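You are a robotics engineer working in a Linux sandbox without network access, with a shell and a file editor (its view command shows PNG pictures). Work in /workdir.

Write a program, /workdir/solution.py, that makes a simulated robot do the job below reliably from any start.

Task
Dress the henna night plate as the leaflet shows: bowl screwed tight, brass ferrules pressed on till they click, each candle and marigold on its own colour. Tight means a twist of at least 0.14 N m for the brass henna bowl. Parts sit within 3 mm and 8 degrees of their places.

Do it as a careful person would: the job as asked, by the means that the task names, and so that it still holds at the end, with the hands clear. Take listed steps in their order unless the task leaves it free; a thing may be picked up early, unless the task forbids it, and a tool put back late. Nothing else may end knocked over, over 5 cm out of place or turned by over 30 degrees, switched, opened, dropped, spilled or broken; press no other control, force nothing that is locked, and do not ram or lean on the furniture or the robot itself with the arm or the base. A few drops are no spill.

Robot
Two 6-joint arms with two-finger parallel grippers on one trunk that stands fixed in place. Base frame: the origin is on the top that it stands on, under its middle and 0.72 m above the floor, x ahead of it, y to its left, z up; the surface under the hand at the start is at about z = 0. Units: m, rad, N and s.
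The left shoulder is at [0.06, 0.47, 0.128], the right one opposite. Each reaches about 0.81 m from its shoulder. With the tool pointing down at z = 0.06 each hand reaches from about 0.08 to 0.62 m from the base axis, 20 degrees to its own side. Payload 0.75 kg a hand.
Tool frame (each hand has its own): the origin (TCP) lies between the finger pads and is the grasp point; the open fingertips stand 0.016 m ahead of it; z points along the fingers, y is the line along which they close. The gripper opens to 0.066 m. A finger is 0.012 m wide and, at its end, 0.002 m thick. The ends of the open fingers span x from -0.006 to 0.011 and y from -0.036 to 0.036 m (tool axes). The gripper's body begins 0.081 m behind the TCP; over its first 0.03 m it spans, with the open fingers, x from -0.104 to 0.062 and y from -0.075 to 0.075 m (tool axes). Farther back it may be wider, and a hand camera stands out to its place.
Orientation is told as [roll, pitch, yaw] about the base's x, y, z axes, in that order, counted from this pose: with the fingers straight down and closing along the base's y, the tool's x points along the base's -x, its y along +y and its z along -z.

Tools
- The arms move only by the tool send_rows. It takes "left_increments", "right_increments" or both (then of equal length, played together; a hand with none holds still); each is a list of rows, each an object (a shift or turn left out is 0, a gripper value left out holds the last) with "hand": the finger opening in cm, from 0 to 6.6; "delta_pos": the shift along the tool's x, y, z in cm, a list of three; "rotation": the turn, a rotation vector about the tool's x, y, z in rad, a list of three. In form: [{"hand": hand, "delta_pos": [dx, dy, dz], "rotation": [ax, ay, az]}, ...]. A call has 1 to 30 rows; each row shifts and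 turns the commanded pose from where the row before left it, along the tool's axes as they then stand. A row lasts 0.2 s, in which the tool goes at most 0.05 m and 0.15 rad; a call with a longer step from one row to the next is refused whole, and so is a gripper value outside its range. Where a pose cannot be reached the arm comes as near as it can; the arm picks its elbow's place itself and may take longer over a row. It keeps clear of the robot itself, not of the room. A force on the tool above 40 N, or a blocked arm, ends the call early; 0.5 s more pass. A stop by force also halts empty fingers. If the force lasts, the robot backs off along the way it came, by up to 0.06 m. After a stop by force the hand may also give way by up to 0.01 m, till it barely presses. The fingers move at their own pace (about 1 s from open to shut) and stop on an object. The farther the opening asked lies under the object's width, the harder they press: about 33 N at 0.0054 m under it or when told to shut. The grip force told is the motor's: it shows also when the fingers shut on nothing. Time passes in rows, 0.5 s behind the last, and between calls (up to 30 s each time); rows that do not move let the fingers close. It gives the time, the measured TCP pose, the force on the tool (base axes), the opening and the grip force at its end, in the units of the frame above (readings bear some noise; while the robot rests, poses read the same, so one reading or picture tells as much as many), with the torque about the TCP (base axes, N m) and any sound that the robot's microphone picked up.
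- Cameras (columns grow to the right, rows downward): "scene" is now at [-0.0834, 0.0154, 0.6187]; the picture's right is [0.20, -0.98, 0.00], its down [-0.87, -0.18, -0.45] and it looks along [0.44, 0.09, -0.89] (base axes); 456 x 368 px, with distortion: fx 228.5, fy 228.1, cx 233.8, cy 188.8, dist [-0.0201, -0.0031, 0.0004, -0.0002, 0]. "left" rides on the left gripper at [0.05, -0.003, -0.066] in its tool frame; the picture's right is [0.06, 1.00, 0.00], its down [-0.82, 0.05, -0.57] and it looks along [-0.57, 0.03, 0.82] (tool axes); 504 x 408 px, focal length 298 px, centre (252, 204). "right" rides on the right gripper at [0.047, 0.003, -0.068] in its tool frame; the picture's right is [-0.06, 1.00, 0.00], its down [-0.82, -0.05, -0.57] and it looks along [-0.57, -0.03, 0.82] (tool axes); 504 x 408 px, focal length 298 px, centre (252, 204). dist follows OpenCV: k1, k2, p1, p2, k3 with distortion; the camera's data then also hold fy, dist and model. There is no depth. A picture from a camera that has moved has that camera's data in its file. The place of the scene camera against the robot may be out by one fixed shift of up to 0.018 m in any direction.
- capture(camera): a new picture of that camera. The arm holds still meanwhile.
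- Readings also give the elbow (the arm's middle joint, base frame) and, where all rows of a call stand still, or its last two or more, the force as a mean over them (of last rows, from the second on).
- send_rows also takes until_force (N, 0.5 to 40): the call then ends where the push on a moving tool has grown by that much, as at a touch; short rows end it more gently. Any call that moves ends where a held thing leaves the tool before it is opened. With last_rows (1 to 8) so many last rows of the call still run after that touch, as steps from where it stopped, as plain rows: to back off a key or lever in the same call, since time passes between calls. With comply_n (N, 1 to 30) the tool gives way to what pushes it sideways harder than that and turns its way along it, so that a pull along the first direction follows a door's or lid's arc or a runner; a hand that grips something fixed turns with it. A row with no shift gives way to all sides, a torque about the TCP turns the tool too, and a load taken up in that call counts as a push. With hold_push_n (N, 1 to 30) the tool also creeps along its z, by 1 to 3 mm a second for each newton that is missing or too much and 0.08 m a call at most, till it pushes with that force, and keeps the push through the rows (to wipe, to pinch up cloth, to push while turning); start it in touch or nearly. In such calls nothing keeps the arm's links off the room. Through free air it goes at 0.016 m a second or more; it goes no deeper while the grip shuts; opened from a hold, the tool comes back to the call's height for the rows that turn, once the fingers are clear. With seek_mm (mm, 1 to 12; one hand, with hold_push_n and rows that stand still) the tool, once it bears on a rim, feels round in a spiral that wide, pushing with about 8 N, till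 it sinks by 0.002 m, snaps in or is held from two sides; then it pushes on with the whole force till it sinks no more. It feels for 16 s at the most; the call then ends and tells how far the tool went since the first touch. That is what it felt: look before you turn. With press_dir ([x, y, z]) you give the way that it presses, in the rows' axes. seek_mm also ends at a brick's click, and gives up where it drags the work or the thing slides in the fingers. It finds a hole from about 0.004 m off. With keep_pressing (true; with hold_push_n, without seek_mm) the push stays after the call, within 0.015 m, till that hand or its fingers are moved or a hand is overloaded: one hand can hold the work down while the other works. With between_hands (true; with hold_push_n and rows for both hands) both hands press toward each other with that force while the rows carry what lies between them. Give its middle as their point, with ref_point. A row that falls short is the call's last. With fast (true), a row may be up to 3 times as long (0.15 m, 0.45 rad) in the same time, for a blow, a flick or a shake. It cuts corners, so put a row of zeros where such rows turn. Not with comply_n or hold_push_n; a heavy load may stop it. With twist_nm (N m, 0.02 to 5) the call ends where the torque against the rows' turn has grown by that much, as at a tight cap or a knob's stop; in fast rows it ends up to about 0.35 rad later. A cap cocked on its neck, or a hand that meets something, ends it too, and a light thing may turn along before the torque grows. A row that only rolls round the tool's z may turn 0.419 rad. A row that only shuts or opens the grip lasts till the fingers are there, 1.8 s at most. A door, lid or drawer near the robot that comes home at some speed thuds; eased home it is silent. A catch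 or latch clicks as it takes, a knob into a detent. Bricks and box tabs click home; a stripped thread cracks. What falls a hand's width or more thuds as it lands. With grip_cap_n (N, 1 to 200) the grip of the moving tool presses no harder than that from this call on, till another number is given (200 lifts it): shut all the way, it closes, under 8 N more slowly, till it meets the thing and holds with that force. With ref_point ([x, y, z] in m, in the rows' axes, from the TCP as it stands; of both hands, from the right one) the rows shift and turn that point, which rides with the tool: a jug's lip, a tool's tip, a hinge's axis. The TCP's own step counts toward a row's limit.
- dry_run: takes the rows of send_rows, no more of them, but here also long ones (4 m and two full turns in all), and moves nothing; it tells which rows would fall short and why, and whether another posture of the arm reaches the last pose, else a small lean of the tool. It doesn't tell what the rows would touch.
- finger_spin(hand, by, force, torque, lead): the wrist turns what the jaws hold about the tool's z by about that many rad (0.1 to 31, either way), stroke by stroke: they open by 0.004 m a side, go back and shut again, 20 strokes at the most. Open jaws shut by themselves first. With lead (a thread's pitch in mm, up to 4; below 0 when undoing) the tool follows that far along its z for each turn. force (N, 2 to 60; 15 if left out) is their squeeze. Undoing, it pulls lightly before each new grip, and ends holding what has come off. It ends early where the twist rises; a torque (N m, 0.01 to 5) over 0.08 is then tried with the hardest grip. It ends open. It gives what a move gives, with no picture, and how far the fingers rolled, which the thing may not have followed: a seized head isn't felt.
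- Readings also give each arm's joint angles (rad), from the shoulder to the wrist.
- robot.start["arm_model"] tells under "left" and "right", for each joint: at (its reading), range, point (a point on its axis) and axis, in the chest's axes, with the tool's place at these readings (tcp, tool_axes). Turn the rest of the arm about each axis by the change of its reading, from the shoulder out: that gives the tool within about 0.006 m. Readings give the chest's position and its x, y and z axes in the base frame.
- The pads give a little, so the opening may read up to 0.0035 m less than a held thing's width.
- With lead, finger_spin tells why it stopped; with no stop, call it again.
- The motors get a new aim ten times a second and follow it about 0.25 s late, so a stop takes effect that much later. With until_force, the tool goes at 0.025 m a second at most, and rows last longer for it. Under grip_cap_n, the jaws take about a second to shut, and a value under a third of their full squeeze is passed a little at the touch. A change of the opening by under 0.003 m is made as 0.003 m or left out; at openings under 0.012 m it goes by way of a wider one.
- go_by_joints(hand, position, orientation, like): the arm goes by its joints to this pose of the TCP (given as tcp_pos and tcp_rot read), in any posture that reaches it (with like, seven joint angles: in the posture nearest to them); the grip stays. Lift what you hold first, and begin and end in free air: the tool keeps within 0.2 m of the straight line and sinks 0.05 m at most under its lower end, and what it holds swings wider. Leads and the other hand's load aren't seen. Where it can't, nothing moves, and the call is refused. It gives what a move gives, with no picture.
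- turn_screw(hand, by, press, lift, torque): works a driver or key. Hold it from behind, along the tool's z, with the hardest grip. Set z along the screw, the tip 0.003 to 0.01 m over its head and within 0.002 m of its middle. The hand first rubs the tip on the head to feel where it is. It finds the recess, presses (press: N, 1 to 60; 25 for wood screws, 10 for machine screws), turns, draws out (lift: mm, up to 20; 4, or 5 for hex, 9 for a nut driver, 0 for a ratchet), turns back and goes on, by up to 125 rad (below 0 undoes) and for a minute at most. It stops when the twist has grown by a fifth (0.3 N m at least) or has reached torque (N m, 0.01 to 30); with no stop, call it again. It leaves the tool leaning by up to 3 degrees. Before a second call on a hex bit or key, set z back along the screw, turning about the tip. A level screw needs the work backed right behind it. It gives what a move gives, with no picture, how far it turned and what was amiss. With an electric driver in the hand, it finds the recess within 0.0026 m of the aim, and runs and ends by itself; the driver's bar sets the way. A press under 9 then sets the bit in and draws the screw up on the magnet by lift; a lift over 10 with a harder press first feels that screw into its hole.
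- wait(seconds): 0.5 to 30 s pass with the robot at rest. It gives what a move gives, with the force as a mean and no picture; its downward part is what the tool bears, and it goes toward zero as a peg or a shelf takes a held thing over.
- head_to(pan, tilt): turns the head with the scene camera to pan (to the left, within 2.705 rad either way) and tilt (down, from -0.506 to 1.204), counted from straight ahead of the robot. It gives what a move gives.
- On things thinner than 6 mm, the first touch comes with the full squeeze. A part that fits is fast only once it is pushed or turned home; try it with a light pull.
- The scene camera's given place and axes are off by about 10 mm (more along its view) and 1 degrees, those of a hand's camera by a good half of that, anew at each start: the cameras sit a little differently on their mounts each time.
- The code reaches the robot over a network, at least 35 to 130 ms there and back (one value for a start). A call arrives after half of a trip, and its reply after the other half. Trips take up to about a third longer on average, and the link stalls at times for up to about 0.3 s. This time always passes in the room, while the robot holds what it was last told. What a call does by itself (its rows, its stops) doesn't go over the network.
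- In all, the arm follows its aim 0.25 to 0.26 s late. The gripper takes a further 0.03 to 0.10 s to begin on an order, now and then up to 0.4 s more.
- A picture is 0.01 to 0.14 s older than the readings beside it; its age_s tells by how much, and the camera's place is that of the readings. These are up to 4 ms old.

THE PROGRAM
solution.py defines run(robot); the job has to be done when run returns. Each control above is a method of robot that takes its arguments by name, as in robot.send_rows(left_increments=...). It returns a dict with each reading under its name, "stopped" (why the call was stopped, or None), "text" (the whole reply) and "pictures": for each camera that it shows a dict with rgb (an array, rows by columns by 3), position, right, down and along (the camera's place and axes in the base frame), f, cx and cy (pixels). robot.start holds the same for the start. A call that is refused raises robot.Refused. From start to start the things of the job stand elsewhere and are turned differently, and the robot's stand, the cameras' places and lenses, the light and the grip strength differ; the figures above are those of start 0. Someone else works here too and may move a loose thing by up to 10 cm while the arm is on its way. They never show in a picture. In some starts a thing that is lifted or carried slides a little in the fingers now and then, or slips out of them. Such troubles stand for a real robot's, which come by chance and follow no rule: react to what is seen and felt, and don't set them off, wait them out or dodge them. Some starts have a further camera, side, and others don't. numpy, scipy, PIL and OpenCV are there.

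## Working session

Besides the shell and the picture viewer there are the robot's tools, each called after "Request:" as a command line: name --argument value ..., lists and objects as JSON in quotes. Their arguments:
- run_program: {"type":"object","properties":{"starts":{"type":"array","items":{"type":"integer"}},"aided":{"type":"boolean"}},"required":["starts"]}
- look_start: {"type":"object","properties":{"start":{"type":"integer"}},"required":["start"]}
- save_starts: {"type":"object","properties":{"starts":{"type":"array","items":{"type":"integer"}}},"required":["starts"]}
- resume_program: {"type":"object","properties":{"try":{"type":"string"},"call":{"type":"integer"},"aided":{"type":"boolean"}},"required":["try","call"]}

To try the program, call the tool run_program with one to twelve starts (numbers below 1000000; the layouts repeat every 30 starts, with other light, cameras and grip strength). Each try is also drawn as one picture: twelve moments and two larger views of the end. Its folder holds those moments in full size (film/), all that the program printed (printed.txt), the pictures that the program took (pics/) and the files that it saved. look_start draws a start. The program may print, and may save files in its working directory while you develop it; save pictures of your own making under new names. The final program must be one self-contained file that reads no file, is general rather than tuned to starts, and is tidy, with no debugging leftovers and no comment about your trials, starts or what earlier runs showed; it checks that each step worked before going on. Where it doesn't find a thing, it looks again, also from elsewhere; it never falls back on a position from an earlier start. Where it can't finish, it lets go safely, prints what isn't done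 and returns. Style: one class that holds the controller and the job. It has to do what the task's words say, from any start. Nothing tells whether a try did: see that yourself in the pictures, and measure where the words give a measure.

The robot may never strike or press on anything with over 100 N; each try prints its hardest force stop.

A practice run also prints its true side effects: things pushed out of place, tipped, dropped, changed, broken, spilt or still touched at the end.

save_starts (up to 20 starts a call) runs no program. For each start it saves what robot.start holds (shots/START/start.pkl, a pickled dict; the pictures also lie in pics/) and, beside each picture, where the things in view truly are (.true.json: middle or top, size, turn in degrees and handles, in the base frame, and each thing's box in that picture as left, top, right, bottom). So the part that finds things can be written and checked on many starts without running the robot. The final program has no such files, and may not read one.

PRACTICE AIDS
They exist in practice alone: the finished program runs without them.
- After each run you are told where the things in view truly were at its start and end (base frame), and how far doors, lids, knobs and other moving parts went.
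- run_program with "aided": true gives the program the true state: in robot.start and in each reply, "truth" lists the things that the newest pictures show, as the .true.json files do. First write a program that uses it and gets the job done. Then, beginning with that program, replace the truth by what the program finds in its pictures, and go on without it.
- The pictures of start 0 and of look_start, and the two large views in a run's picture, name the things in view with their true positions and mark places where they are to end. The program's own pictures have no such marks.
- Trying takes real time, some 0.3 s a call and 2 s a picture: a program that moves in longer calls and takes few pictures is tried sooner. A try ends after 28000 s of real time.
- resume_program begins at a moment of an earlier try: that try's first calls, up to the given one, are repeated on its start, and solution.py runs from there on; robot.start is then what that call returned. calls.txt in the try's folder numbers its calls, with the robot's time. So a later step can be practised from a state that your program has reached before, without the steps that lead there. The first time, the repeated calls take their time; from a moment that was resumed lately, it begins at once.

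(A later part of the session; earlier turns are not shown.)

```bash
cd /workdir && sed 's/  */ /g' runs/028_start3/dbg.txt | cut -c1-200 | grep -v -E "plate \[" | head -130
```

```text
#650 t998 held ferrule [9.7 0.1 8.8] [-0.604 0.006 -0.797] q 0.58 op 0.0249
#651 t999 over rel [ 0.5 0.4 12.5] [-0.3 -0.1] F [0.4, 0.6, 2.4] 
#652 t1000 touch rel [-0.1 0.3 10.1] [ 0. -0.2] F [0.3, -0.7, 2.6] 
#653 t1000 rub0 rel [-0.2 -1.2 7.6] [0. 0.4] F [-5.3, 4.4, 1.7] 
#654 t1000 held ferrule [9.7 0.1 8.8] [-0.605 0.005 -0.796] q 0.63 op 0.0249
#654 t1000 RESULT rub [0. 0. 0.] 0 rel [-0.5 -0.7 7.4] [0.2 0.5] F [-5.3, 4.4, 1.7] 
#658 t1003 held ferrule [9.7 0.1 8.7] [-0.611 0.006 -0.791] q 0.55 op 0.0247
#660 t1005 over rel [ 1.8 0.2 12.5] [0.1 0. ] F [1.4, -0.8, 1.2] 
#661 t1006 touch rel [ 2. 0.2 10.4] [-0.1 0.1] F [0.3, 0.3, 2.4] 
#662 t1007 rub0 rel [ 1.7 0.3 10.1] [-0.3 -0.4] F [0.1, 0.2, 7.7] 
#663 t1008 rub1 rel [ 1.7 0.4 10.1] [-0.1 -0.2] F [-3.9, 3.6, 7.1] 
#664 t1008 rub2 rel [ 1.8 0.4 10. ] [-0. -0.3] F [4.7, -2.2, 11.4] 
#665 t1009 rub3 rel [ 1.8 0.5 10. ] [-0.1 -0.1] F [-4.9, 5.3, 7.4] 
#666 t1010 rub4 rel [ 1.8 0.5 10.1] [ 0.1 -0. ] F [-7.2, 6.9, 5.8] 
#667 t1011 rub5 rel [ 1.8 0.5 10.1] [-0. 0.1] F [-7.6, 6.0, 5.3] 
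#668 t1012 rub6 rel [ 1.5 0.6 10. ] [-0.2 -0.1] F [1.3, -0.7, 8.7] 
#669 t1012 rub7 rel [ 1.5 0.6 10. ] [ 0.1 -0.4] F [4.3, -6.7, 9.0] 
#670 t1013 rub8 rel [ 1.5 0.5 10. ] [ 0.2 -0.5] F [4.0, -6.6, 6.9] 
#671 t1014 rub9 rel [ 1.5 0.5 10. ] [ 0.2 -0.4] F [6.4, -5.3, 10.3] 
#672 t1015 rub10 rel [ 2.1 -0.2 10. ] [ 0.1 -0.1] F [-2.1, 1.0, 6.5] 
#673 t1016 rub11 rel [ 2.1 -0.2 10. ] [0.1 0.1] F [-5.4, 6.2, 5.7] 
#674 t1017 rub12 rel [ 1.1 1.5 10.1] [-0.2 0.2] F [-6.8, 6.9, 6.1] 
#675 t1017 rub13 rel [ 0.6 2.1 10. ] [-0.2 0. ] F [-5.0, 5.7, 5.8] 
#676 t1018 rub14 rel [ 0.4 2.2 10.1] [0. 0.2] F [-6.5, 6.3, 9.6] 
#677 t1019 rub15 rel [ 0.2 2.1 10.1] [ 0. -0.4] F [1.7, -2.4, 5.7] 
#678 t1020 rub16 rel [ 0.3 2.2 10.1] [-0. -0.6] F [2.5, -6.2, 7.2] 
#679 t1021 rub17 rel [ 0.2 2.2 10.1] [-0. -0.6] F [6.1, -8.4, 9.0] 
#680 t1021 held ferrule [9.9 0.2 8.1] [-0.618 0.005 -0.787] q 0.60 op 0.0247
#680 t1021 RESULT rub [1.5 0. 0. ] None rel [-0. 1.7 10.5] [ 0.3 -0.3] F [6.1, -8.4, 9.0] 
#683 t1023 held ferrule [9.9 0.1 8.1] [-0.616 0.005 -0.788] q 0.56 op 0.0247
#685 t1025 over rel [ 0.2 1.3 12.9] [ 0.1 -0.2] F [0.4, -1.4, 2.0] 
#686 t1026 touch rel [-0.2 1. 10.5] [-0. 0.1] F [-6.0, 6.5, 2.6] 
#687 t1026 rub0 rel [-0.9 1.3 10.6] [-0.2 -0.1] F [2.8, -0.1, 10.5] 
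#688 t1027 rub1 rel [-0.9 1.4 10.7] [-0.1 -0.1] F [1.1, -1.0, 10.5] 
#689 t1028 rub2 rel [-0.9 1.4 10.6] [-0.1 -0.1] F [4.2, -1.8, 10.9] 
#690 t1029 rub3 rel [-0.9 1.4 10.6] [-0.1 -0.1] F [2.1, 0.1, 9.7] 
#691 t1030 rub4 rel [-1.8 2.1 10.7] [0. 0.4] F [-6.4, 6.0, 7.1] 
#692 t1030 rub5 rel [-2. 2.3 10.6] [ 0.1 -0.2] F [3.1, -2.2, 6.2] 
#693 t1031 rub6 rel [-2. 2.3 10.6] [ 0.1 -0.2] F [2.0, -4.6, 6.4] 
#694 t1032 rub7 rel [-1.9 2.3 10.6] [ 0.1 -0.2] F [4.9, -5.4, 7.5] 
#695 t1033 rub8 rel [-1.9 2.2 10.6] [ 0.3 -0.3] F [6.5, -5.4, 9.8] 
#696 t1034 rub9 rel [-0.6 1.2 10.4] [ 0.2 -0.4] F [4.8, -5.6, 7.6] 
#697 t1035 rub10 rel [-0.5 1.2 10.4] [0.3 0.1] F [-4.1, 3.5, 3.4] 
#698 t1035 rub11 rel [-0.5 1.2 10.4] [0.1 0.2] F [-6.1, 6.1, 4.5] 
#699 t1036 rub12 rel [-0.7 1.9 10.7] [-0.1 0.2] F [-6.5, 7.6, 4.9] 
#700 t1037 rub13 rel [-1.6 3. 10.6] [-0. -0.] F [-4.8, 6.2, 6.4] 
#701 t1038 rub14 rel [-1.6 3. 10.7] [ 0. -0.1] F [-6.5, 4.6, 3.9] 
#702 t1039 rub15 rel [-1.6 3. 10.7] [-0.2 -0.3] F [3.6, -3.2, 11.0] 
#703 t1040 rub16 rel [-1.7 3. 10.7] [-0.2 -0.3] F [5.0, -5.3, 11.0] 
#704 t1040 rub17 rel [-1.6 3. 10.7] [ 0.1 -0.6] F [6.3, -8.4, 9.2] 
#705 t1040 held ferrule [10. 0.1 7.9] [-0.612 0.004 -0.791] q 0.60 op 0.0245
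#705 t1040 RESULT rub [0. 1.5 0. ] None rel [-1.8 3.4 10.6] [-0. -0.9] F [6.3, -8.4, 9.2] 
#708 t1042 held ferrule [10. 0.1 7.7] [-0.613 0.005 -0.79 ] q 0.57 op 0.0245
#709 t1044 over rel [-1.4 0.1 13.2] [ 0.2 -0.1] F [1.0, -0.8, 2.2] 
#710 t1044 touch rel [-1.1 -0.1 10.3] [-0.1 0.1] F [-7.8, 7.9, 2.6] 
#711 t1045 rub0 rel [-1. -1.5 6.1] [-0.3 0.3] F [-2.6, -0.2, 2.5] 
#712 t1045 held ferrule [9.9 0.1 8.5] [-0.619 0.005 -0.785] q 0.63 op 0.0245
#712 t1045 RESULT rub [-1.5 0. 0. ] 0 rel [-0.6 -0.8 5.3] [-0.1 0.7] F [-2.6, -0.2, 2.5] 
#715 t1047 held ferrule [10.3 0. 6.1] [-0.549 0.006 -0.836] q 0.62 op 0.0245
#717 t1049 over rel [-0.4 -1.7 12.5] [0.3 0.1] F [9.1, -7.1, -2.7] 
#718 t1050 touch rel [-0.4 -1.8 12.1] [-0. -0.3] F [-0.2, -0.1, 4.6] 
#719 t1051 rub0 rel [-0.4 -1. 11.3] [ 0. -0.3] F [-5.2, 5.1, 2.8] 
#720 t1052 rub1 rel [ 0. -2.3 8.3] [0.3 0.3] F [-0.3, -1.2, 3.1] 
#721 t1052 held ferrule [9.9 0.1 8.6] [-0.616 0.006 -0.788] q 0.63 op 0.0245
#721 t1052 RESULT rub [ 0. -1.5 0. ] 1 rel [-0.5 -0.8 6.3] [3.4 3.9] F [-0.3, -1.2, 3.1] 
#725 t1055 held ferrule [10.5 0. 6.1] [-0.531 0.005 -0.847] q 0.58 op 0.0245
#727 t1057 over rel [ 1.6 2.5 14. ] [ 0.2 -0.1] F [7.6, -6.8, -3.6] 
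#728 t1057 touch rel [ 1.7 2.2 11.6] [ 0.1 -0.2] F [1.4, 0.0, 5.0] 
#729 t1058 rub0 rel [ 1.7 2.3 11.5] [ 0.1 -0. ] F [-6.4, 6.3, 4.1] 
#730 t1059 rub1 rel [ 1.8 2.1 11.5] [ 0.2 -0.1] F [-3.1, 0.2, 6.4] 
#731 t1060 rub2 rel [ 1.7 2.1 11.5] [ 0.1 -0. ] F [1.4, -1.3, 9.5] 
#732 t1061 rub3 rel [ 2.2 2.5 11.2] [-0.3 -0.2] F [3.1, -0.3, 11.4] 
#733 t1062 rub4 rel [ 1.8 2.4 11.2] [0. 0.4] F [-8.4, 7.5, 5.2] 
#734 t1062 rub5 rel [ 1.7 2.4 11.2] [-0.4 0.1] F [0.7, -0.5, 10.2] 
#735 t1063 rub6 rel [ 1.7 2.5 11.3] [-0.3 -0. ] F [3.2, -4.7, 10.8] 
#736 t1064 rub7 rel [ 1.7 2.4 11.3] [-0. -0.2] F [4.7, -5.8, 10.5] 
#737 t1065 rub8 rel [ 1.8 2.3 11.3] [ 0.1 -0.3] F [5.7, -7.1, 9.5] 
#738 t1066 rub9 rel [ 1.7 2.4 11.3] [ 0.2 -0.3] F [5.3, -4.2, 10.6] 
#739 t1066 rub10 rel [ 1.8 2.5 11.2] [ 0.4 -0.1] F [-4.1, 4.3, 3.2] 
#740 t1067 rub11 rel [ 1.7 2.4 11.3] [0.2 0.2] F [-6.2, 6.4, 4.7] 
#741 t1068 rub12 rel [ 1.7 3.4 11.3] [0.1 0.4] F [-6.3, 7.0, 4.2] 
#742 t1069 rub13 rel [ 1.6 3.6 11.2] [0. 0.3] F [-7.4, 7.5, 4.8] 
#743 t1070 rub14 rel [ 1.6 3.7 11.2] [-0.1 0.2] F [-7.2, 7.2, 5.4] 
#744 t1071 rub15 rel [ 1.6 3.7 11.2] [-0.1 0.1] F [-0.6, -1.0, 6.4] 
#745 t1071 rub16 rel [ 1.5 3.7 11.3] [-0.1 -0.2] F [5.3, -4.9, 10.5] 
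#746 t1072 rub17 rel [ 1.6 3.6 11.3] [ 0.2 -0.4] F [4.7, -8.1, 10.5] 
#747 t1072 held ferrule [9.9 0.1 8.4] [-0.628 0.004 -0.778] q 0.66 op 0.0245
#747 t1072 RESULT rub [2. 2. 0.] None rel [1.3 3.7 9.8] [4.7 4.5] F [4.7, -8.1, 10.5] 
#751 t1075 held ferrule [10.6 0.1 6. ] [-0.557 0.003 -0.831] q 0.62 op 0.0245
#753 t1077 over rel [-0.8 1. 13.4] [ 0.1 -0.1] F [-5.9, 6.1, 1.2] 
#754 t1084 TEXT send_rows ['the left tool went since the first touch: [0.003, 0.0018, -0.0087]', 'stopped in row 3 (left hand): it sank and bears again, or is held from two sides; the commanded pose i
#754 t1084 seek rel [-4. 0.1 2.7] [-0.1 -0.8] F [-2.2, 1.5, 2.1] stopped in row 3 (left hand): it sank and bears again, or is
#755 t1084 held ferrule [9.4 0.1 8.6] [-0.575 0.002 -0.818] q 0.66 op 0.0245
#755 t1084 RESULT seek [0. 0. 0.] stopped in row 3 (left hand): it sank and bears again, or is held from two sides; the commanded pose is now the measured one rel [-0.7 -0.1 1.2] [0.8 0.1] F [-2.2, 1.
#758 t1086 held ferrule [9.8 0.1 7.3] [-0.553 0.003 -0.833] q 0.60 op 0.0245
#760 t1088 over rel [ 0.7 -0.8 11.8] [-0.1 0. ] F [1.1, -0.4, 1.8] 
#761 t1096 TEXT send_rows ['the left tool went since the first touch: [0.0032, -0.0011, -0.009]', 'stopped in row 3 (left hand): it sank and bears again, or is held from two sides; the commanded pose 
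#761 t1096 seek rel [-1.9 -0.6 2.1] [-0.4 0.2] F [-0.7, 0.9, 1.3] stopped in row 3 (left hand): it sank and bears again, or is
#762 t1096 held ferrule [9.2 0.2 8.5] [-0.563 0. -0.827] q 0.68 op 0.0245
#762 t1096 RESULT seek [1.5 0. 0. ] stopped in row 3 (left hand): it sank and bears again, or is held from two sides; the commanded pose is now the measured one rel [-0.7 -0.5 1.6] [0.3 0.7] F [-0.7, 
#765 t1098 held ferrule [9.4 0.2 8.2] [-0.562 0.001 -0.827] q 0.59 op 0.0245
#766 t1099 over rel [-0. 0.9 12.8] [ 0.1 -0.1] F [0.2, -0.6, 2.5] 
#767 t1105 TEXT send_rows ['the left tool went since the first touch: [0.0019, 0.0009, -0.0089]', 'stopped in row 3 (left hand): it sank and bears again, or is held from two sides; the commanded pose 
#767 t1105 seek rel [-1.7 -0.2 1.4] [-0.3 -0.2] F [-1.6, 1.1, 1.7] stopped in row 3 (left hand): it sank and bears again, or is
#768 t1105 held ferrule [9. 0.2 8.3] [-0.572 -0.001 -0.821] q 0.64 op 0.0245
#768 t1105 RESULT seek [0. 1.5 0. ] stopped in row 3 (left hand): it sank and bears again, or is held from two sides; the commanded pose is now the measured one rel [-0.7 -0.7 1.7] [0.3 0.3] F [-1.6, 
#771 t1107 held ferrule [9.3 0.2 8. ] [-0.564 -0.002 -0.826] q 0.59 op 0.0245
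#772 t1108 over rel [-1.5 -0.4 12.3] [-0. -0.1] F [1.1, -1.2, 2.3] 
#773 t1112 TEXT send_rows ['the left tool went since the first touch: [-0.0004, 0.0, -0.008]', 'stopped in row 3 (left hand): it sank and bears again, or is held from two sides; the commanded pose is 
#773 t1112 seek rel [-1. -0.5 1.3] [ 0. -0.1] F [-0.6, 0.8, 0.7] stopped in row 3 (left hand): it sank and bears again, or is
#774 t1112 held ferrule [9.1 0.2 8.3] [-0.57 -0.004 -0.822] q 0.66 op 0.0245
#774 t1112 RESULT seek [-1.5 0. 0. ] stopped in row 3 (left hand): it sank and bears again, or is held from two sides; the commanded pose is now the measured one rel [-0.7 -0.1 1.3] [0.3 0.1] F [-0.6,
#777 t1114 held ferrule [10.5 0.1 3.8] [-0.473 -0.002 -0.881] q 0.53 op 0.0245
#779 t1116 over rel [-0.4 -1.9 13.1] [0.3 0.2] F [6.8, -7.2, -3.2] 
#780 t1134 TEXT send_rows ['the left tool went since the first touch: [-0.0007, 0.0007, -0.0079]']
#780 t1134 seek rel [-1.1 -1.1 4.7] [ 1.3 -0.4] F [-5.3, 11.2, 9.8] 
#781 t1134 held ferrule [9.5 0.1 7.9] [-0.487 -0.005 -0.874] q 0.60 op 0.0245
#781 t1134 RESULT seek [ 0. -1.5 0. ] None rel [-0.3 -0.3 1.3] [1.9 0.2] F [-5.3, 11.2, 9.8] 
#784 t1136 held ferrule [9.3 0.1 8.2] [-0.523 -0.004 -0.852] q 0.61 op 0.0245
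#786 t1138 over rel [ 2.9 2.3 11.6] [-0.4 -0.1] F [4.8, -5.2, -3.6] 
#787 t1156 TEXT send_rows ['the left tool went since the first touch: [-0.0008, 0.0058, -0.0066]', 'stopped in row 3 (left hand): it sank and bears again, or is held from two sides; the commanded pose
#787 t1156 seek rel [ 0.9 -0.7 3.5] [ 0.9 -1.6] F [-1.2, 0.6, 0.2] stopped in row 3 (left hand): it sank and bears again, or is
#788 t1156 held ferrule [9. 0.2 7.8] [-0.634 -0.003 -0.773] q 0.76 op 0.0245
#788 t1156 RESULT seek [2. 2. 0.] stopped in row 3 (left hand): it sank and bears again, or is held from two sides; the commanded pose is now the measured one rel [-0.7 -0.9 4.5] [5.7 4.6] F [-1.2, 0.
```

```bash
cd /workdir && ls dev dev/src runs | head -120 && wc -l dev/src/* && cat dev/mk.sh dev/full.py dev/dbg.py dev/tr.sh
```

```text
dev:
a.png
arm0.pkl
arm1.pkl
arm3.pkl
b.png
base.py
c1.py
c2.py
cal0.pkl
cal1.pkl
cal3.pkl
dbg.py
e1.py
e10.py
e2.py
e3.py
e4.py
e5.py
e6.py
e7.py
e8.py
e9.py
full.py
k1.py
k2.py
kin.py
l1.py
m0.png
m1.png
m2.png
mk.sh
mock.py
mont.py
off.py
p6
plot.py
pm.py
pnp.py
pnp6.pkl
s0_left.png
s0_right.png
s0_scene.png
src
src_bak1
sv.py
t1.py
t10.py
t11.py
t12.py
t13.py
t14.py
t2.py
t3.py
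t4.py
t5.py
t6.py
t7.py
t8.py
t9.py
tr.sh
x.py
zv.py

dev/src:
00_head.py
01_col.py
02_geo.py
09_class.py
10_arm.py
20_see.py
22_part.py
24_find.py
30_room.py
40_ready.py
44_survey.py
46_locate.py
50_plan.py
60_handle.py
70_fit.py
80_job.py

runs:
002_start1
004_start0
005_start0
006_start0
007_start0
007_start1
007_start3
008_start0
009_start0
010_start14
010_start2
010_start22
010_start26
010_start6
010_start8
011_start0
012_start0
013_start0
014_start1
014_start3
014_start4
015_start1
016_start1
017_start1
018_start1
019_start1
020_start1
021_start1
022_start1
023_start1
024_start1
025_start1
026_start1
027_start0
027_start2
027_start3
027_start4
  124 dev/src/00_head.py
   43 dev/src/01_col.py
   42 dev/src/02_geo.py
   20 dev/src/09_class.py
  199 dev/src/10_arm.py
  195 dev/src/20_see.py
  143 dev/src/22_part.py
  137 dev/src/24_find.py
  118 dev/src/30_room.py
   48 dev/src/40_ready.py
   83 dev/src/44_survey.py
   56 dev/src/46_locate.py
  115 dev/src/50_plan.py
  109 dev/src/60_handle.py
  181 dev/src/70_fit.py
   78 dev/src/80_job.py
 1691 total
#!/bin/bash
# mk.sh experiment.py [checkpoint.pkl] : head + class + experiment
cd /workdir; cat dev/src/0*.py dev/src/1*.py dev/src/[2-8]*.py dev/dbg.py $1 2>/dev/null > solution.py
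if [ -n "$2" ]; then python3 -c "import base64,zlib;print('RESUME=%r'%base64.b64encode(zlib.compress(open('$2','rb').read())))" >> solution.py; fi
python3 -c "import ast;ast.parse(open('solution.py').read())"
@guarded
def run(j):
    if not RESUME:
        j.get_ready(); j.say('ready',j.plate[:3,3]); j.tag='survey'; j.survey(); j.tag=''
        j.say('leaflet',None if j.leaflet is None else j.leaflet[:3,3],j.blocks)
        for p in j.parts: j.say(p.kind,p.colour,None if p.pose is None else (j.middle(p.kind,p.pose).round(3),round(np.degrees(np.arccos(p.pose[2,2])))))
        j.checkpoint('surveyed')
    else: j.recover()
    j.dress()
    for s in SIDES: j.park(s)
    j.say('END'); print('done',j.ncall)

import pickle, time, traceback
np.set_printoptions(precision=4, suppress=True, linewidth=200)
RESUME=None
class Dbg(HennaPlate):
    """development wrapper: logs pictures and calls"""
    def __init__(s,robot):
        s.views=[]; s.moves=[]; s.tag=''; s.out=open('dbg.txt','w'); s.ncall=0; s.truth=robot.start.get('truth'); s.things={}
        s.clicks=0; s.last=None; s.patience=8
        if RESUME:
            import base64,zlib
            s.__dict__.update(pickle.loads(zlib.decompress(base64.b64decode(RESUME)))); s.robot=robot
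            for p in s.parts:
                p.misses=getattr(p,'misses',0)
                if p.place is not None: p.place=[x for x in PLACES if x.kind==p.kind and np.allclose(x.at,p.place.at,atol=0.004)][0]
        else: super().__init__(robot)
    def checkpoint(s,name=''):
        d={k:v for k,v in s.__dict__.items() if k not in('moves','views','out','robot','surveyed')}; d['reply']={k:v for k,v in s.reply.items() if k not in('pictures',)}
        pickle.dump(d,open('ck%d.pkl'%s.ncall,'wb')); s.say('CHECKPOINT',name)
    def say(s,*a): print('#%d t%.0f'%(s.ncall,s.reply['t']),*a,file=s.out,flush=True)
    def call(s,name,**k):
        s.ncall+=1; r=super().call(name,**k)
        extra=[l for l in r['text'].split('\n') if not l.startswith(('t:','left_','right_','chest','head','left joints','right joints','stops so far'))]
        if extra: s.say('TEXT',name,extra)
        return r
    def look(s,side):
        s.ncall+=1; r=s.robot.capture(camera=side); p=r['pictures'][side]; s.truth=r.get('truth')
        a=s.arm[side]
        s.views.append(dict(n=s.ncall,tag=s.tag,side=side,pic={k:p[k] for k in('f','cx','cy')},png=cv2.imencode('.png',np.asarray(p['rgb']))[1],q=s.joints(side),opening=s.reply[side+'_opening'],truth=s.truth,other=s.joints(OTHER[side]),held=None if a.held is None else (a.held.kind,a.held.colour,a.held.in_hand.copy()),plate=s.plate,parts=[(x.kind,x.colour,x.pose.copy()) for x in s.parts if x.pose is not None]))
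        v=s.make_view(side,p,s.joints(side),s.reply[side+'_opening']); v.n=s.ncall; return v
    def follow(s,side,path,touching=False,fine=False):
        q0=s.joints(side); c0=s.arm[side].command.copy()
        try: super().follow(side,path,touching,fine)
        finally: s.moves.append(dict(n=s.ncall,side=side,fine=fine,touching=touching,q0=q0,c0=c0,goal=path[-1],last=path[-2] if len(path)>1 else q0,c1=s.arm[side].command.copy(),q1=s.joints(side),held=s.arm[side].held and s.arm[side].held.kind,F=s.reply[side+'_force'],M=s.reply[side+'_moment']))
    def dump(s):
        for a in s.arm.values(): a.held=None
        pickle.dump(dict(views=s.views,arm=s.arm,plate=s.plate,moves=s.moves),open('log.pkl','wb'))
    def state(s,side,tag=''):
        T=s.tool(side); r=s.reply; h=s.arm[side].held
        s.say(tag,side[0],np.round(1000*T[:3,3],1) if h is None else 'foot '+str(np.round(1000*(T@h.in_hand)[:3,3],1)),'roll %.2f'%s.joints(side)[5],'F',r[side+'_force'],'M',r[side+'_moment'],'op',r[side+'_opening'],r[side+'_grasp_force'],(r['stopped'] or '')[:40])
    def rel(j,s,place,tag=''):
        h=j.arm[s].held; p=inverse(j.plate)@j.tool(s)@h.in_hand; r=j.reply
        j.say(tag,'rel',np.round(1000*(p[:3,3]-place.at),1),np.round(np.degrees(p[:2,2]),1),'F',r[s+'_force'],(r['stopped'] or '')[:60])
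    def true(s,name,near):
        c=[t for t in s.truth or [] if name in t['name']]
        if not c: return None
        t=min(c,key=lambda t:np.linalg.norm(np.array(t['centre'])-near[:3])); return t['centre'],t['yaw'],t['tilt']
def guarded(f):
    def run(robot):
        j=Dbg(robot)
        try: f(j)
        except Exception: j.say(traceback.format_exc()); print('EXC',traceback.format_exc()[-300:])
        finally: j.dump()
    return run
#!/bin/bash
# tr.sh run [lines before] [max]: context of troubles
grep -B${2:-6} -m${3:-20} "TROUBLE" /workdir/runs/$1/dbg.txt | grep -v CHECKPOINT | sed 's/array//g; s/  */ /g' | cut -c1-${4:-170}
```

```bash
cd /workdir && cat dev/src/00_head.py dev/src/01_col.py dev/src/02_geo.py dev/src/09_class.py dev/src/10_arm.py
```

```text
"""Dress the henna night plate: bowl, ferrules, marigolds and candles, in the leaflet's order."""
from types import SimpleNamespace

import cv2
import numpy as np
from scipy.spatial.transform import Rotation

SIDES = ("left", "right")
OTHER = {"left": "right", "right": "left"}
UP = np.array([0.0, 0.0, 1.0])


def unit(v):
    return v / np.linalg.norm(v)


def turn(vector):
    """Rotation matrix of a rotation vector."""
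    return cv2.Rodrigues(np.asarray(vector, float))[0]


def turn_of(matrix):
    """Rotation vector of a rotation matrix."""
    return Rotation.from_matrix(matrix).as_rotvec()


def rx(a):
    c, s = np.cos(a), np.sin(a)
    return np.array([[1, 0, 0], [0, c, -s], [0, s, c]])


def ry(a):
    c, s = np.cos(a), np.sin(a)
    return np.array([[c, 0, s], [0, 1, 0], [-s, 0, c]])


def rz(a):
    c, s = np.cos(a), np.sin(a)
    return np.array([[c, -s, 0], [s, c, 0], [0, 0, 1]])


def frame(position, axes=None):
    """A pose as a 4 x 4 matrix."""
    pose = np.eye(4)
    pose[:3, 3] = position
    if axes is not None:
        pose[:3, :3] = axes
    return pose


def inverse(pose):
    return frame(-pose[:3, :3].T @ pose[:3, 3], pose[:3, :3].T)


def carry(pose, points):
    """Points given in the frame `pose`, told in the outer frame."""
    return points @ pose[:3, :3].T + pose[:3, 3]


def nudged(pose, change):
    """The pose shifted by change[:3] and turned by change[3:], both in its own axes."""
    return pose @ frame(change[:3], turn(change[3:]))


def shifted(pose, shift):
    return frame(pose[:3, 3] + shift, pose[:3, :3])


def circle(count, start=0.0):
    """Points of the unit circle in the plane z = 0."""
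    angles = start + np.arange(count) * 2 * np.pi / count
    return np.stack([np.cos(angles), np.sin(angles), 0 * angles], -1)


RING = circle(32)


def fit(residuals, spread, rounds=4, soft=None):
    """Gauss-Newton about zero. `spread` is each unknown's prior; residuals beyond `soft` count less."""
    spread = np.asarray(spread, float)
    z = np.zeros(len(spread))
    for _ in range(rounds):
        r = residuals(z * spread)
        slope = np.array([(residuals((z + d) * spread) - r) * 1e4 for d in 1e-4 * np.eye(len(z))]).T
        weighted = slope.T if soft is None else slope.T / (1 + (r / soft) ** 2)
        z -= np.linalg.solve(weighted @ slope + np.eye(len(z)), weighted @ r + z)
    return z * spread


def tool_axes(yaw, lean=0.0):
    """Fingers down, then swung by `lean` towards the heading `yaw`; the camera trails."""
    return rz(yaw) @ ry(-lean) @ DOWN


# The arms: waist, shoulder, elbow, forearm roll, wrist, tool roll.
DOWN = np.diag([-1.0, 1.0, -1.0])
AHEAD = ry(-np.pi / 2) @ DOWN
SHOULDER = {"left": np.array([0.06, 0.47, 0.128]), "right": np.array([0.06, -0.47, 0.128])}
HANDED = {"left": -1.0, "right": 1.0}
UPPER_ARM, FOREARM, HAND = np.array([0.05955, 0.0, 0.3]), 0.3, 0.2
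JOINT_LOW = np.array([-2.9, -1.7, 0.42, -2.9, 0.2, -2.95])
JOINT_HIGH = np.array([2.9, 1.15, 3.0, 2.9, 2.12, 2.95])
# A joint rests short of its command: it sags under its load, and friction holds it back either way.
SAG = np.array([0.0, 0.0026, 0.0028, 0.02, 0.015, 0.0])
STICK = np.array([0.0035, 0.002, 0.002, 0.004, 0.0055, 0.0045])
STICK_PER_LOAD = np.array([0.0, 0.0016, 0.0025, 0.0, 0.0, 0.0])

# The plate, in its own frame: the origin is the middle of its painted face.
FACE_HEIGHT, PLATE_RADIUS, RIM_HEIGHT = 0.004, 0.124, 0.021
RIM = ((0.111, 0.0), (0.126, -0.004), (0.126, 0.018), (0.119, 0.018))
MOUTH_HEIGHT = {"marigold": 0.017, "candle": 0.034}
FLOWERS = np.array([[0.088], [0.086]] * 4) * circle(8)
FLOWER_COLOURS = ("orange", "red", "pink", "green") * 2
# Rings of painted dots: their middles, their radius, the channel that shows them, dark or bright.
DOT_RINGS = ((0.041 * circle(16), 0.0046, 1, -1), (0.052 * circle(24), 0.0048, 2, 1), (0.109 * circle(48), 0.0027, 1, -1))
DOTS = np.concatenate([ring for ring, *_ in DOT_RINGS])


class Trouble(Exception):
    """A step that did not work."""


class NoWay(Trouble):
    """A pose that the arm can't get to."""


# Hue from and to (degrees), least saturation and greatest brightness, with the table top counted as white.
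HUES = {"yellow": (44, 75, 0.45, 999), "green": (95, 190, 0.28, 999), "pink": (285, 338, 0.3, 999),
        "red": (339, 371, 0.5, 999), "orange": (9, 29, 0.6, 999), "brass": (26, 50, 0.6, 999), "henna": (48, 95, 0.15, 120),
        "stem": (66, 175, 0.25, 170)}
ALIKE = {"pink": ("pink",), "red": ("red",), "orange": ("orange",), "brass": ("orange",), "green": ("green",),
         "stem": ("green",), "henna": ()}


def shape(profile, painted, heart, grip, rests):
    """A turned part: its (radius, height) outline in mm from the foot up, the pieces that are not of its own
    colour, the heights of its bulk and of the grip on it, and the tilts (degrees) at which it comes to rest."""
    profile = np.array(profile) / 1000
    return SimpleNamespace(profile=profile, painted=painted, heart=heart / 1000, grip=grip / 1000,
                           rests=np.radians(rests),
                           length=profile[-1, 1], radius=profile[:, 0].max())


SHAPES = {
    "bowl": shape([(0, 0), (18.7, 0), (18.8, 3.1), (9, 8), (9, 14), (23.6, 23.9), (28.2, 32.6), (28.4, 45.8), (27, 45.8),
                   (0, 45.8)], {8: "henna"}, 34, 41, (0, 74, 170)),
    "ferrule": shape([(0, 0), (13.8, 0), (13.7, 1.5), (12.35, 5), (12.35, 30), (13.8, 33.9), (0, 33.9)], {}, 17, 17, (0, 90, 180)),
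    "marigold": shape([(0, 0), (2.7, 0), (2.8, 11.2), (7.3, 14.2), (10.4, 16.9), (16, 20.6), (16.6, 25.4), (14.6, 30.2),
                       (9.8, 33.8), (4.9, 35.4), (0, 35.4)], dict.fromkeys(range(4), "stem"), 25, 24, (0, 52, 84, 108, 131, 155, 180)),
    "candle": shape([(0, 0), (8.7, 0), (8.7, 69.7), (3.1, 78.3), (0, 78.3)], {}, 40, 55, (0, 90)),
}
BOWL_RIM = 0.0265 * circle(80) + 0.0458 * UP
PART_BALLS = {"bowl": [(0, 0, 8, 10)] + [(*(15 * p[:2]), 37, 15) for p in circle(8)] + [(*(14 * p[:2]), 4, 6) for p in circle(6)],
              "ferrule": [(0, 0, 17, 13)] + [(*(7.5 * p[:2]), z, 7.5) for p in circle(6) for z in (6, 28)],
              "marigold": [(0, 0, 3, 3.5), (0, 0, 10, 4)] + [(*(7 * p[:2]), 25, 10.5) for p in circle(6)],
              "candle": [(0, 0, z, 9.5) for z in (8, 20, 32, 44, 56, 68, 76)]}
PARTS = (("bowl", "brass", 1), ("ferrule", "brass", 4), ("marigold", "pink", 2), ("marigold", "orange", 2),
         ("candle", "green", 2), ("candle", "red", 2))

# The leaflet leans back from its front edge; its printed plates (to the left, up the sheet, two radii) mark it.
LEAFLET_LEAN, LEAFLET_SIZE = 0.49, (0.42, 0.305)
PRINTS = np.array([(152, 195, 45, 32), (-49, 191, 45, 32), (-149, 191, 45, 32), (152, 47, 45, 32), (25, 64, 69, 48),
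                   (-126, 69, 52, 52)]) / 1000
BLOCK_SIZE, BLOCK_HEIGHT = 0.1, 0.02
CELL = 0.004
TABLE = np.stack(np.meshgrid(np.arange(-0.08, 0.72, CELL), np.arange(-0.52, 0.64, CELL), [0.0], indexing="ij"), -1)[:, :, 0]
SURE = {"bowl": 0.16, "ferrule": 0.2, "marigold": 0.27, "candle": 0.25}

# The hand as balls (x, y, z, radius) in the tool's frame; a finger's y counts from its pad.
OPEN = 0.066
FINGER = np.array([[x + s * half, y, z, radius] for s in (-1, 1) for x, half, y, z, radius in (
    (0.004, 0.003, 0.0012, 0.0125, 0.003), (0.003, 0.004, 0.004, 0.003, 0.0045), (0.002, 0.006, 0.007, -0.008, 0.0065),
    (0.001, 0.009, 0.01, -0.023, 0.009), (0.0, 0.014, 0.017, -0.047, 0.014))])
FINGER_CORNERS = np.array([[x, y, z] for xs, ys, z in (((-0.001, 0.0085), (0, 0.002), 0.0155), ((-0.027, 0.027), (0.003, 0.03), -0.045),
                                                      ((-0.02, 0.02), (0.003, 0.03), -0.068)) for x in xs for y in ys])
GRIPPER = np.array([[x, y, -0.087, 0.017] for x in (-0.008, 0.008) for y in (-0.063, -0.032, 0, 0.032, 0.063)]
                   + [[x, y, z, 0.016] for x, z in ((-0.101, -0.112), (-0.075, -0.122)) for y in (-0.011, 0.011)]
                   + [[0.05, 0, -0.084, 0.013], [-0.015, 0, -0.12, 0.033], [-0.008, 0, -0.16, 0.035]])

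# The robot's mast and arm bases, the walls, and the neighbouring work place on the right.
MAST = np.array([[0.02 - 0.25 * z, 0.0, z, 0.028] for z in np.arange(0.09, 0.5, 0.03)])
FIXED_RINGS = [(0.0, 0.0, 0.0, 0.05, 0.07), (0.06, 0.47, 0.0, 0.11, 0.16), (0.06, -0.47, 0.0, 0.11, 0.16)]
FIXED_BOXES = [(frame([1.25, 0.0, 0.0]), np.array([0.5, 2, 2])), (frame([0.0, 1.16, 0.0]), np.array([2, 0.5, 2])),
               (frame([0.5, -1.09, 0.0]), np.array([0.33, 0.5, 0.13])), (frame([0.7, -1.0, 0.0], ry(0.49)), np.array([0.18, 0.5, 0.4]))]
# Until the table has been surveyed, the hands stay out of where things may stand.
UNSURVEYED = {"table": (frame([0.3, 0.0, 0.0]), np.array([0.6, 1.0, 0.085])),
              "leaflet": (frame([0.71, 0.08, 0.0], ry(0.35)), np.array([0.2, 0.36, 0.36]))}

# Grips. An angle is the tool's lean against the part's axis; the costs weigh against one more regrip.
ANGLES = np.arange(-170, 181, 10)
PINCH = {"bowl": (0.001, 0, 0.007), "ferrule": (0.003, 0, 0.007), "marigold": (0.003, 0, 0.006), "candle": (0.003, 0, 0.01)}
SPAN = {"bowl": OPEN, "ferrule": 0.042, "marigold": 0.048, "candle": 0.034}
FITTING = {"bowl": {0: 0.0},
           "ferrule": {-20: 0.4, -10: 0.2, 0: 0.0, 10: 0.0, 20: 0.1, 30: 0.4},
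           "marigold": {-40: 1.2, 0: 0.8, 10: 0.5, 20: 0.2, 30: 0.0, 40: 0.1, 50: 0.3},
           "candle": {-40: 0.8, -20: 0.4, 0: 0.2, 10: 0.1, 20: 0.0, 30: 0.1, 40: 0.3, 50: 0.7}}
LYING = {"bowl": 74, "ferrule": 90, "marigold": 84, "candle": 90}
WIDTH = {"bowl": (0.051, 0.059), "ferrule": (0.02, 0.029), "marigold": (0.024, 0.035), "candle": (0.012, 0.019)}
SQUEEZE = {"bowl": 200, "ferrule": 200, "marigold": 15, "candle": 20}
HELD = {"bowl": 0.3, "ferrule": 0.22, "marigold": 0.22, "candle": 0.22}

# The places on the plate in the leaflet's order, and the heights of a part's foot as it meets its place and rests in it.
PLACES = [SimpleNamespace(kind=kind, colour=colour, at=at) for kind, colour, at in (
    [("bowl", "brass", np.zeros(3))] + [("ferrule", "brass", at) for at in FLOWERS[1::2]]
    + [(kind, FLOWER_COLOURS[i], FLOWERS[i]) for kind, first in (("marigold", 0), ("candle", 1)) for i in range(first, 8, 2)])]
ENTRY = {"bowl": 0.0137, "ferrule": 0.0105, "marigold": 0.017, "candle": 0.034}
BOTTOM = {"bowl": 0.0042, "ferrule": 0.0013, "marigold": 0.002, "candle": 0.015}
TAPS = np.array([(0, 0), (1, 0), (-1, 0), (0, 1), (0, -1), (2, 0), (-2, 0)]) * 0.001
STROKE, TIGHT = 2.7, 0.33


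class HennaPlate:
    """The controller of both arms and the job they do."""

    def __init__(self, robot):
        self.robot = robot
        self.reply = robot.start
        self.arm = {}
        for side in SIDES:
            picture = robot.start["pictures"][side]
            axes = Rotation.from_matrix(np.array([picture["right"], picture["down"], picture["along"]]).T)
            mount = inverse(self.chain(side, self.joints(side))[0]) @ frame(picture["position"], axes.as_matrix())
            self.arm[side] = SimpleNamespace(command=self.joints(side), lead=np.zeros((2, 6)), offset=np.zeros(6),
                                             base=np.eye(4), mount=mount, told_mount=mount, white=None, held=None)
        self.plate = self.leaflet = self.last = None
        self.parts, self.blocks = [], []
        self.boxes = dict(UNSURVEYED)
        self.clicks = 0
        self.random = np.random.default_rng(0)

    # ------------------------------------------------------------------ kinematics

    @staticmethod
    def chain(side, q):
        """Tool pose, elbow, wrist and the six joint axes of an ideal arm."""
        sign = HANDED[side]
        waist = rz(sign * q[0])
        upper = waist @ ry(q[1])
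        fore = upper @ ry(q[2] - np.pi / 2)
        rolled = fore @ rx(sign * q[3])
        hand = rolled @ ry(q[4]) @ rx(sign * q[5])
        elbow = SHOULDER[side] + upper @ UPPER_ARM
        wrist = elbow + FOREARM * fore[:, 0]
        axes = np.array([sign * UP, waist[:, 1], waist[:, 1], sign * fore[:, 0], rolled[:, 1], sign * hand[:, 0]])
        return frame(wrist + HAND * hand[:, 0], hand @ AHEAD), elbow, wrist, axes

    @staticmethod
    def unchain(side, pose):
        """Joint angles of an ideal arm, elbow up; None beyond its reach."""
        sign, upper = HANDED[side], np.linalg.norm(UPPER_ARM)
        wrist = pose[:3, 3] - HAND * pose[:3, 2] - SHOULDER[side]
        span = np.linalg.norm(wrist)
        if not 0.05 < span < upper + FOREARM:
            return None
        heading, crank = np.arctan2(wrist[1], wrist[0]), np.arctan2(UPPER_ARM[0], UPPER_ARM[2])
        shoulder = np.arccos(wrist[2] / span) - crank - np.arccos((upper**2 + span**2 - FOREARM**2) / (2 * upper * span))
        elbow = np.pi + crank - np.arccos((upper**2 + FOREARM**2 - span**2) / (2 * upper * FOREARM))
        m = (rz(heading) @ ry(shoulder + elbow - np.pi / 2)).T @ pose[:3, :3] @ AHEAD.T
        return np.array([sign * heading, shoulder, elbow, sign * np.arctan2(m[1, 0], -m[2, 0]),
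                         np.arccos(np.clip(m[0, 0], -1, 1)), sign * np.arctan2(m[0, 1], m[0, 2])])

    def tool(self, side, q=None):
        """Where the tool truly is at these readings (by default the present ones)."""
        arm = self.arm[side]
        return arm.base @ self.chain(side, (self.joints(side) if q is None else q) + arm.offset)[0]

    def solve(self, side, pose):
        """Readings that truly put the tool at the pose; None outside the arm's working range."""
        arm = self.arm[side]
        q = self.unchain(side, inverse(arm.base) @ pose)
        if q is None:
            return None
        q -= arm.offset
        return q if np.all(q > JOINT_LOW) and np.all(q < JOINT_HIGH) else None

    def weight_torques(self, side, q):
        """What the arm's own weight asks of each joint (N m)."""
        tool, elbow, wrist, axes = self.chain(side, q)
        centres = np.array([0.3 * SHOULDER[side] + 0.7 * elbow, 0.4 * elbow + 0.6 * wrist,
                            carry(tool, np.array([-0.017, 0.0, -0.1]))])
        moments = np.cross(centres, -UP) * np.array([[7.8], [7.2], [7.0]])
        pivots = np.cross([SHOULDER[side], elbow, wrist], -UP) * np.array([[22.0], [14.2], [7.0]])
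        about = [moments[i:].sum(0) - pivots[i] for i in range(3)]
        return np.einsum("ij,ij->i", axes, [about[0], about[0], about[1], about[2], about[2], about[2]])

    def give(self, side, q):
        """How far each joint yields for each newton with which the tool pushes straight down."""
        tool, elbow, wrist, axes = self.chain(side, q)
        levers = tool[:3, 3] - np.array([SHOULDER[side]] * 2 + [elbow] + [wrist] * 3)
        return SAG * np.einsum("ij,ij->i", axes, np.cross(levers, -UP))

    # ------------------------------------------------------------------ motion

    def call(self, name, **arguments):
        try:
            self.reply = getattr(self.robot, name)(**arguments)
        except self.robot.Refused as refusal:
            raise NoWay(f"the robot refused a move: {refusal}") from refusal
        self.clicks += any(line.startswith("heard") and ("snap" in line or "click" in line)
                           for line in self.reply["text"].splitlines())
        return self.reply

    def joints(self, side):
        """Joint angles as the motors read them."""
        axes = Rotation.from_euler("xyz", self.reply[side + "_tcp_rot"]).as_matrix() @ DOWN
        return self.unchain(side, frame(self.reply[side + "_tcp_pos"], axes))

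    def jump(self, side, q):
        """Go to joint angles by the robot's own planner, which also pins down the commanded pose."""
        pose = self.chain(side, q)[0]
        rot = Rotation.from_matrix(pose[:3, :3] @ DOWN).as_euler("xyz")
        self.call("go_by_joints", hand=side, position=pose[:3, 3].tolist(), orientation=rot.tolist(),
                  like=np.insert(q, 2, 0.0).tolist())
        self.arm[side].command = self.joints(side) if self.reply["stopped"] else np.array(q, float)
        return self.reply["stopped"]

    def send(self, side, commands, swing=0.14, **options):
        """Play commanded joint angles as rows that turn by `swing` at most. Returns why it stopped early, or None."""
        rows, ends = [], []
        last = self.arm[side].command
        for command in commands:
            a, b = self.chain(side, last)[0], self.chain(side, command)[0]
            step = inverse(a) @ b
            angle = max(np.linalg.norm(turn_of(step[:3, :3])), abs(command[5] - last[5]) - np.abs(command - last)[:5].sum())
            count = int(max(np.linalg.norm(step[:3, 3]) / 0.045, angle / swing)) + 1
            for i in range(1, count + 1):
                ends.append(last + (command - last) * i / count)
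                b = self.chain(side, ends[-1])[0]
                step = inverse(a) @ b
                rows.append({"delta_pos": (100 * step[:3, 3]).tolist(), "rotation": turn_of(step[:3, :3]).tolist()})
                a = b
            last = command
        for i in range(0, len(rows), 30):
            self.call("send_rows", **{side + "_increments": rows[i:i + 30]}, **options)
            if self.reply["stopped"]:
                self.arm[side].command = self.joints(side)
                return self.reply["stopped"]
            self.arm[side].command = ends[:i + 30][-1]
        return None

    def lead(self, side, q, rising):
        """How far the command has to lie beyond the angles q for joints that are rising or falling."""
        load = self.weight_torques(side, q)
        stick = STICK + STICK_PER_LOAD * np.abs(load)
        learnt = self.arm[side].lead
        return np.where(rising, stick + learnt[1], learnt[0] - stick) - SAG * load

    def follow(self, side, path, touching=False, fine=False):
        """Lead the joints along a path in spite of their friction, of which each move in free air teaches more.

        A `fine` move is a short one that goes by the joints, which ends more exactly than rows do.
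        """
        arm = self.arm[side]
        now = self.joints(side)
        command, commands, run = arm.command, [], np.zeros(6)
        for q in path:
            step = q - now
            moving = np.abs(step) > 6e-4
            command = np.where(moving, q + self.lead(side, q, step > 0), command)
            run = np.where(moving, np.where(run * step > 0, run, 0) + step, run)
            now = np.where(moving, q, now)
            commands.append(command)
        stopped = self.jump(side, command) if fine else self.send(side, commands)
        if stopped:
            raise Trouble(stopped)
        reached = self.joints(side)
        for j in () if touching else np.flatnonzero(np.abs(run) > 0.0015):
            arm.lead[int(run[j] > 0), j] += np.clip((0.5 if fine else 0.2) * (now[j] - reached[j]), -0.003, 0.003)

    def line_path(self, side, start, goal, pace=0.02):
        """Waypoints on the straight line between two true poses; None if it leaves the working range."""
        shift, twist = goal[:3, 3] - start[:3, 3], turn_of(start[:3, :3].T @ goal[:3, :3])
        path = [self.solve(side, frame(start[:3, 3] + s * shift, start[:3, :3] @ turn(s * twist)))
                for s in self.eased(max(np.linalg.norm(shift) / pace, np.linalg.norm(twist) / 0.1))]
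        return None if any(q is None for q in path) else path

    def slide(self, side, goal, pace=0.02, **options):
        """Move the tool straight to a true pose."""
        path = self.line_path(side, self.tool(side), goal, pace)
        if path is None:
            raise NoWay("a straight move leaves the arm's reach")
        self.follow(side, path, **options)

    def nudge(self, side, goal, touching=False):
        """A short, exact move of the tool to a true pose."""
        q = self.solve(side, goal)
        if q is None:
            raise NoWay("the pose is out of the arm's reach")
        self.follow(side, [q], touching, fine=True)

    def settle(self, side, goal, within=0.0008, tries=4):
        """Correct what friction left between the tool, or the foot of what it holds, and the goal; height counts less."""
        held = self.arm[side].held
        point = np.zeros(3) if held is None else held.in_hand[:3, 3]
        for _ in range(tries):
            tool = self.tool(side)
            miss = (carry(tool, point) - carry(goal, point)) * [1, 1, 0.4]
            if np.linalg.norm(miss) < within and np.linalg.norm(turn_of(goal[:3, :3].T @ tool[:3, :3])) < 0.012:
                break
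            self.nudge(side, goal)

    def roll(self, side, angle, swing, **options):
        """Turn the tool about its own axis, clockwise seen from behind. Returns why it stopped early, or None."""
        return self.send(side, [self.arm[side].command + HANDED[side] * angle * np.eye(6)[5]], swing, **options)

    def grip(self, side, opening, force=200):
        """Open or shut the fingers; returns the opening they came to."""
        self.call("send_rows", **{side + "_increments": [{"hand": 100 * opening}]}, grip_cap_n=force)
        return self.reply[side + "_opening"]

    def open(self, side, opening):
        if abs(self.reply[side + "_opening"] - opening) > 0.003:
            self.grip(side, opening)

    def swing_path(self, side, start, goal, pace=0.04):
        """Waypoints on the straight line in joint space, easing out at the end."""
        tips = [self.chain(side, start + s * (goal - start))[0] for s in np.linspace(0, 1, 5)]
        length = sum(np.linalg.norm(b[:3, 3] - a[:3, 3]) for a, b in zip(tips, tips[1:]))
        angle = sum(np.linalg.norm(turn_of(a[:3, :3].T @ b[:3, :3])) for a, b in zip(tips, tips[1:]))
        return [start + s * (goal - start) for s in self.eased(max(length / pace, angle / 0.13))]

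    @staticmethod
    def eased(steps):
        """Fractions of a way that takes about `steps` full steps, with gentle first and last ones."""
        sizes = np.ones(max(int(np.ceil(steps)), 1))
        if steps > 0.4:
            sizes = np.r_[0.5, sizes[1:], 0.5, 0.15]
        return np.cumsum(sizes) / sizes.sum()
```

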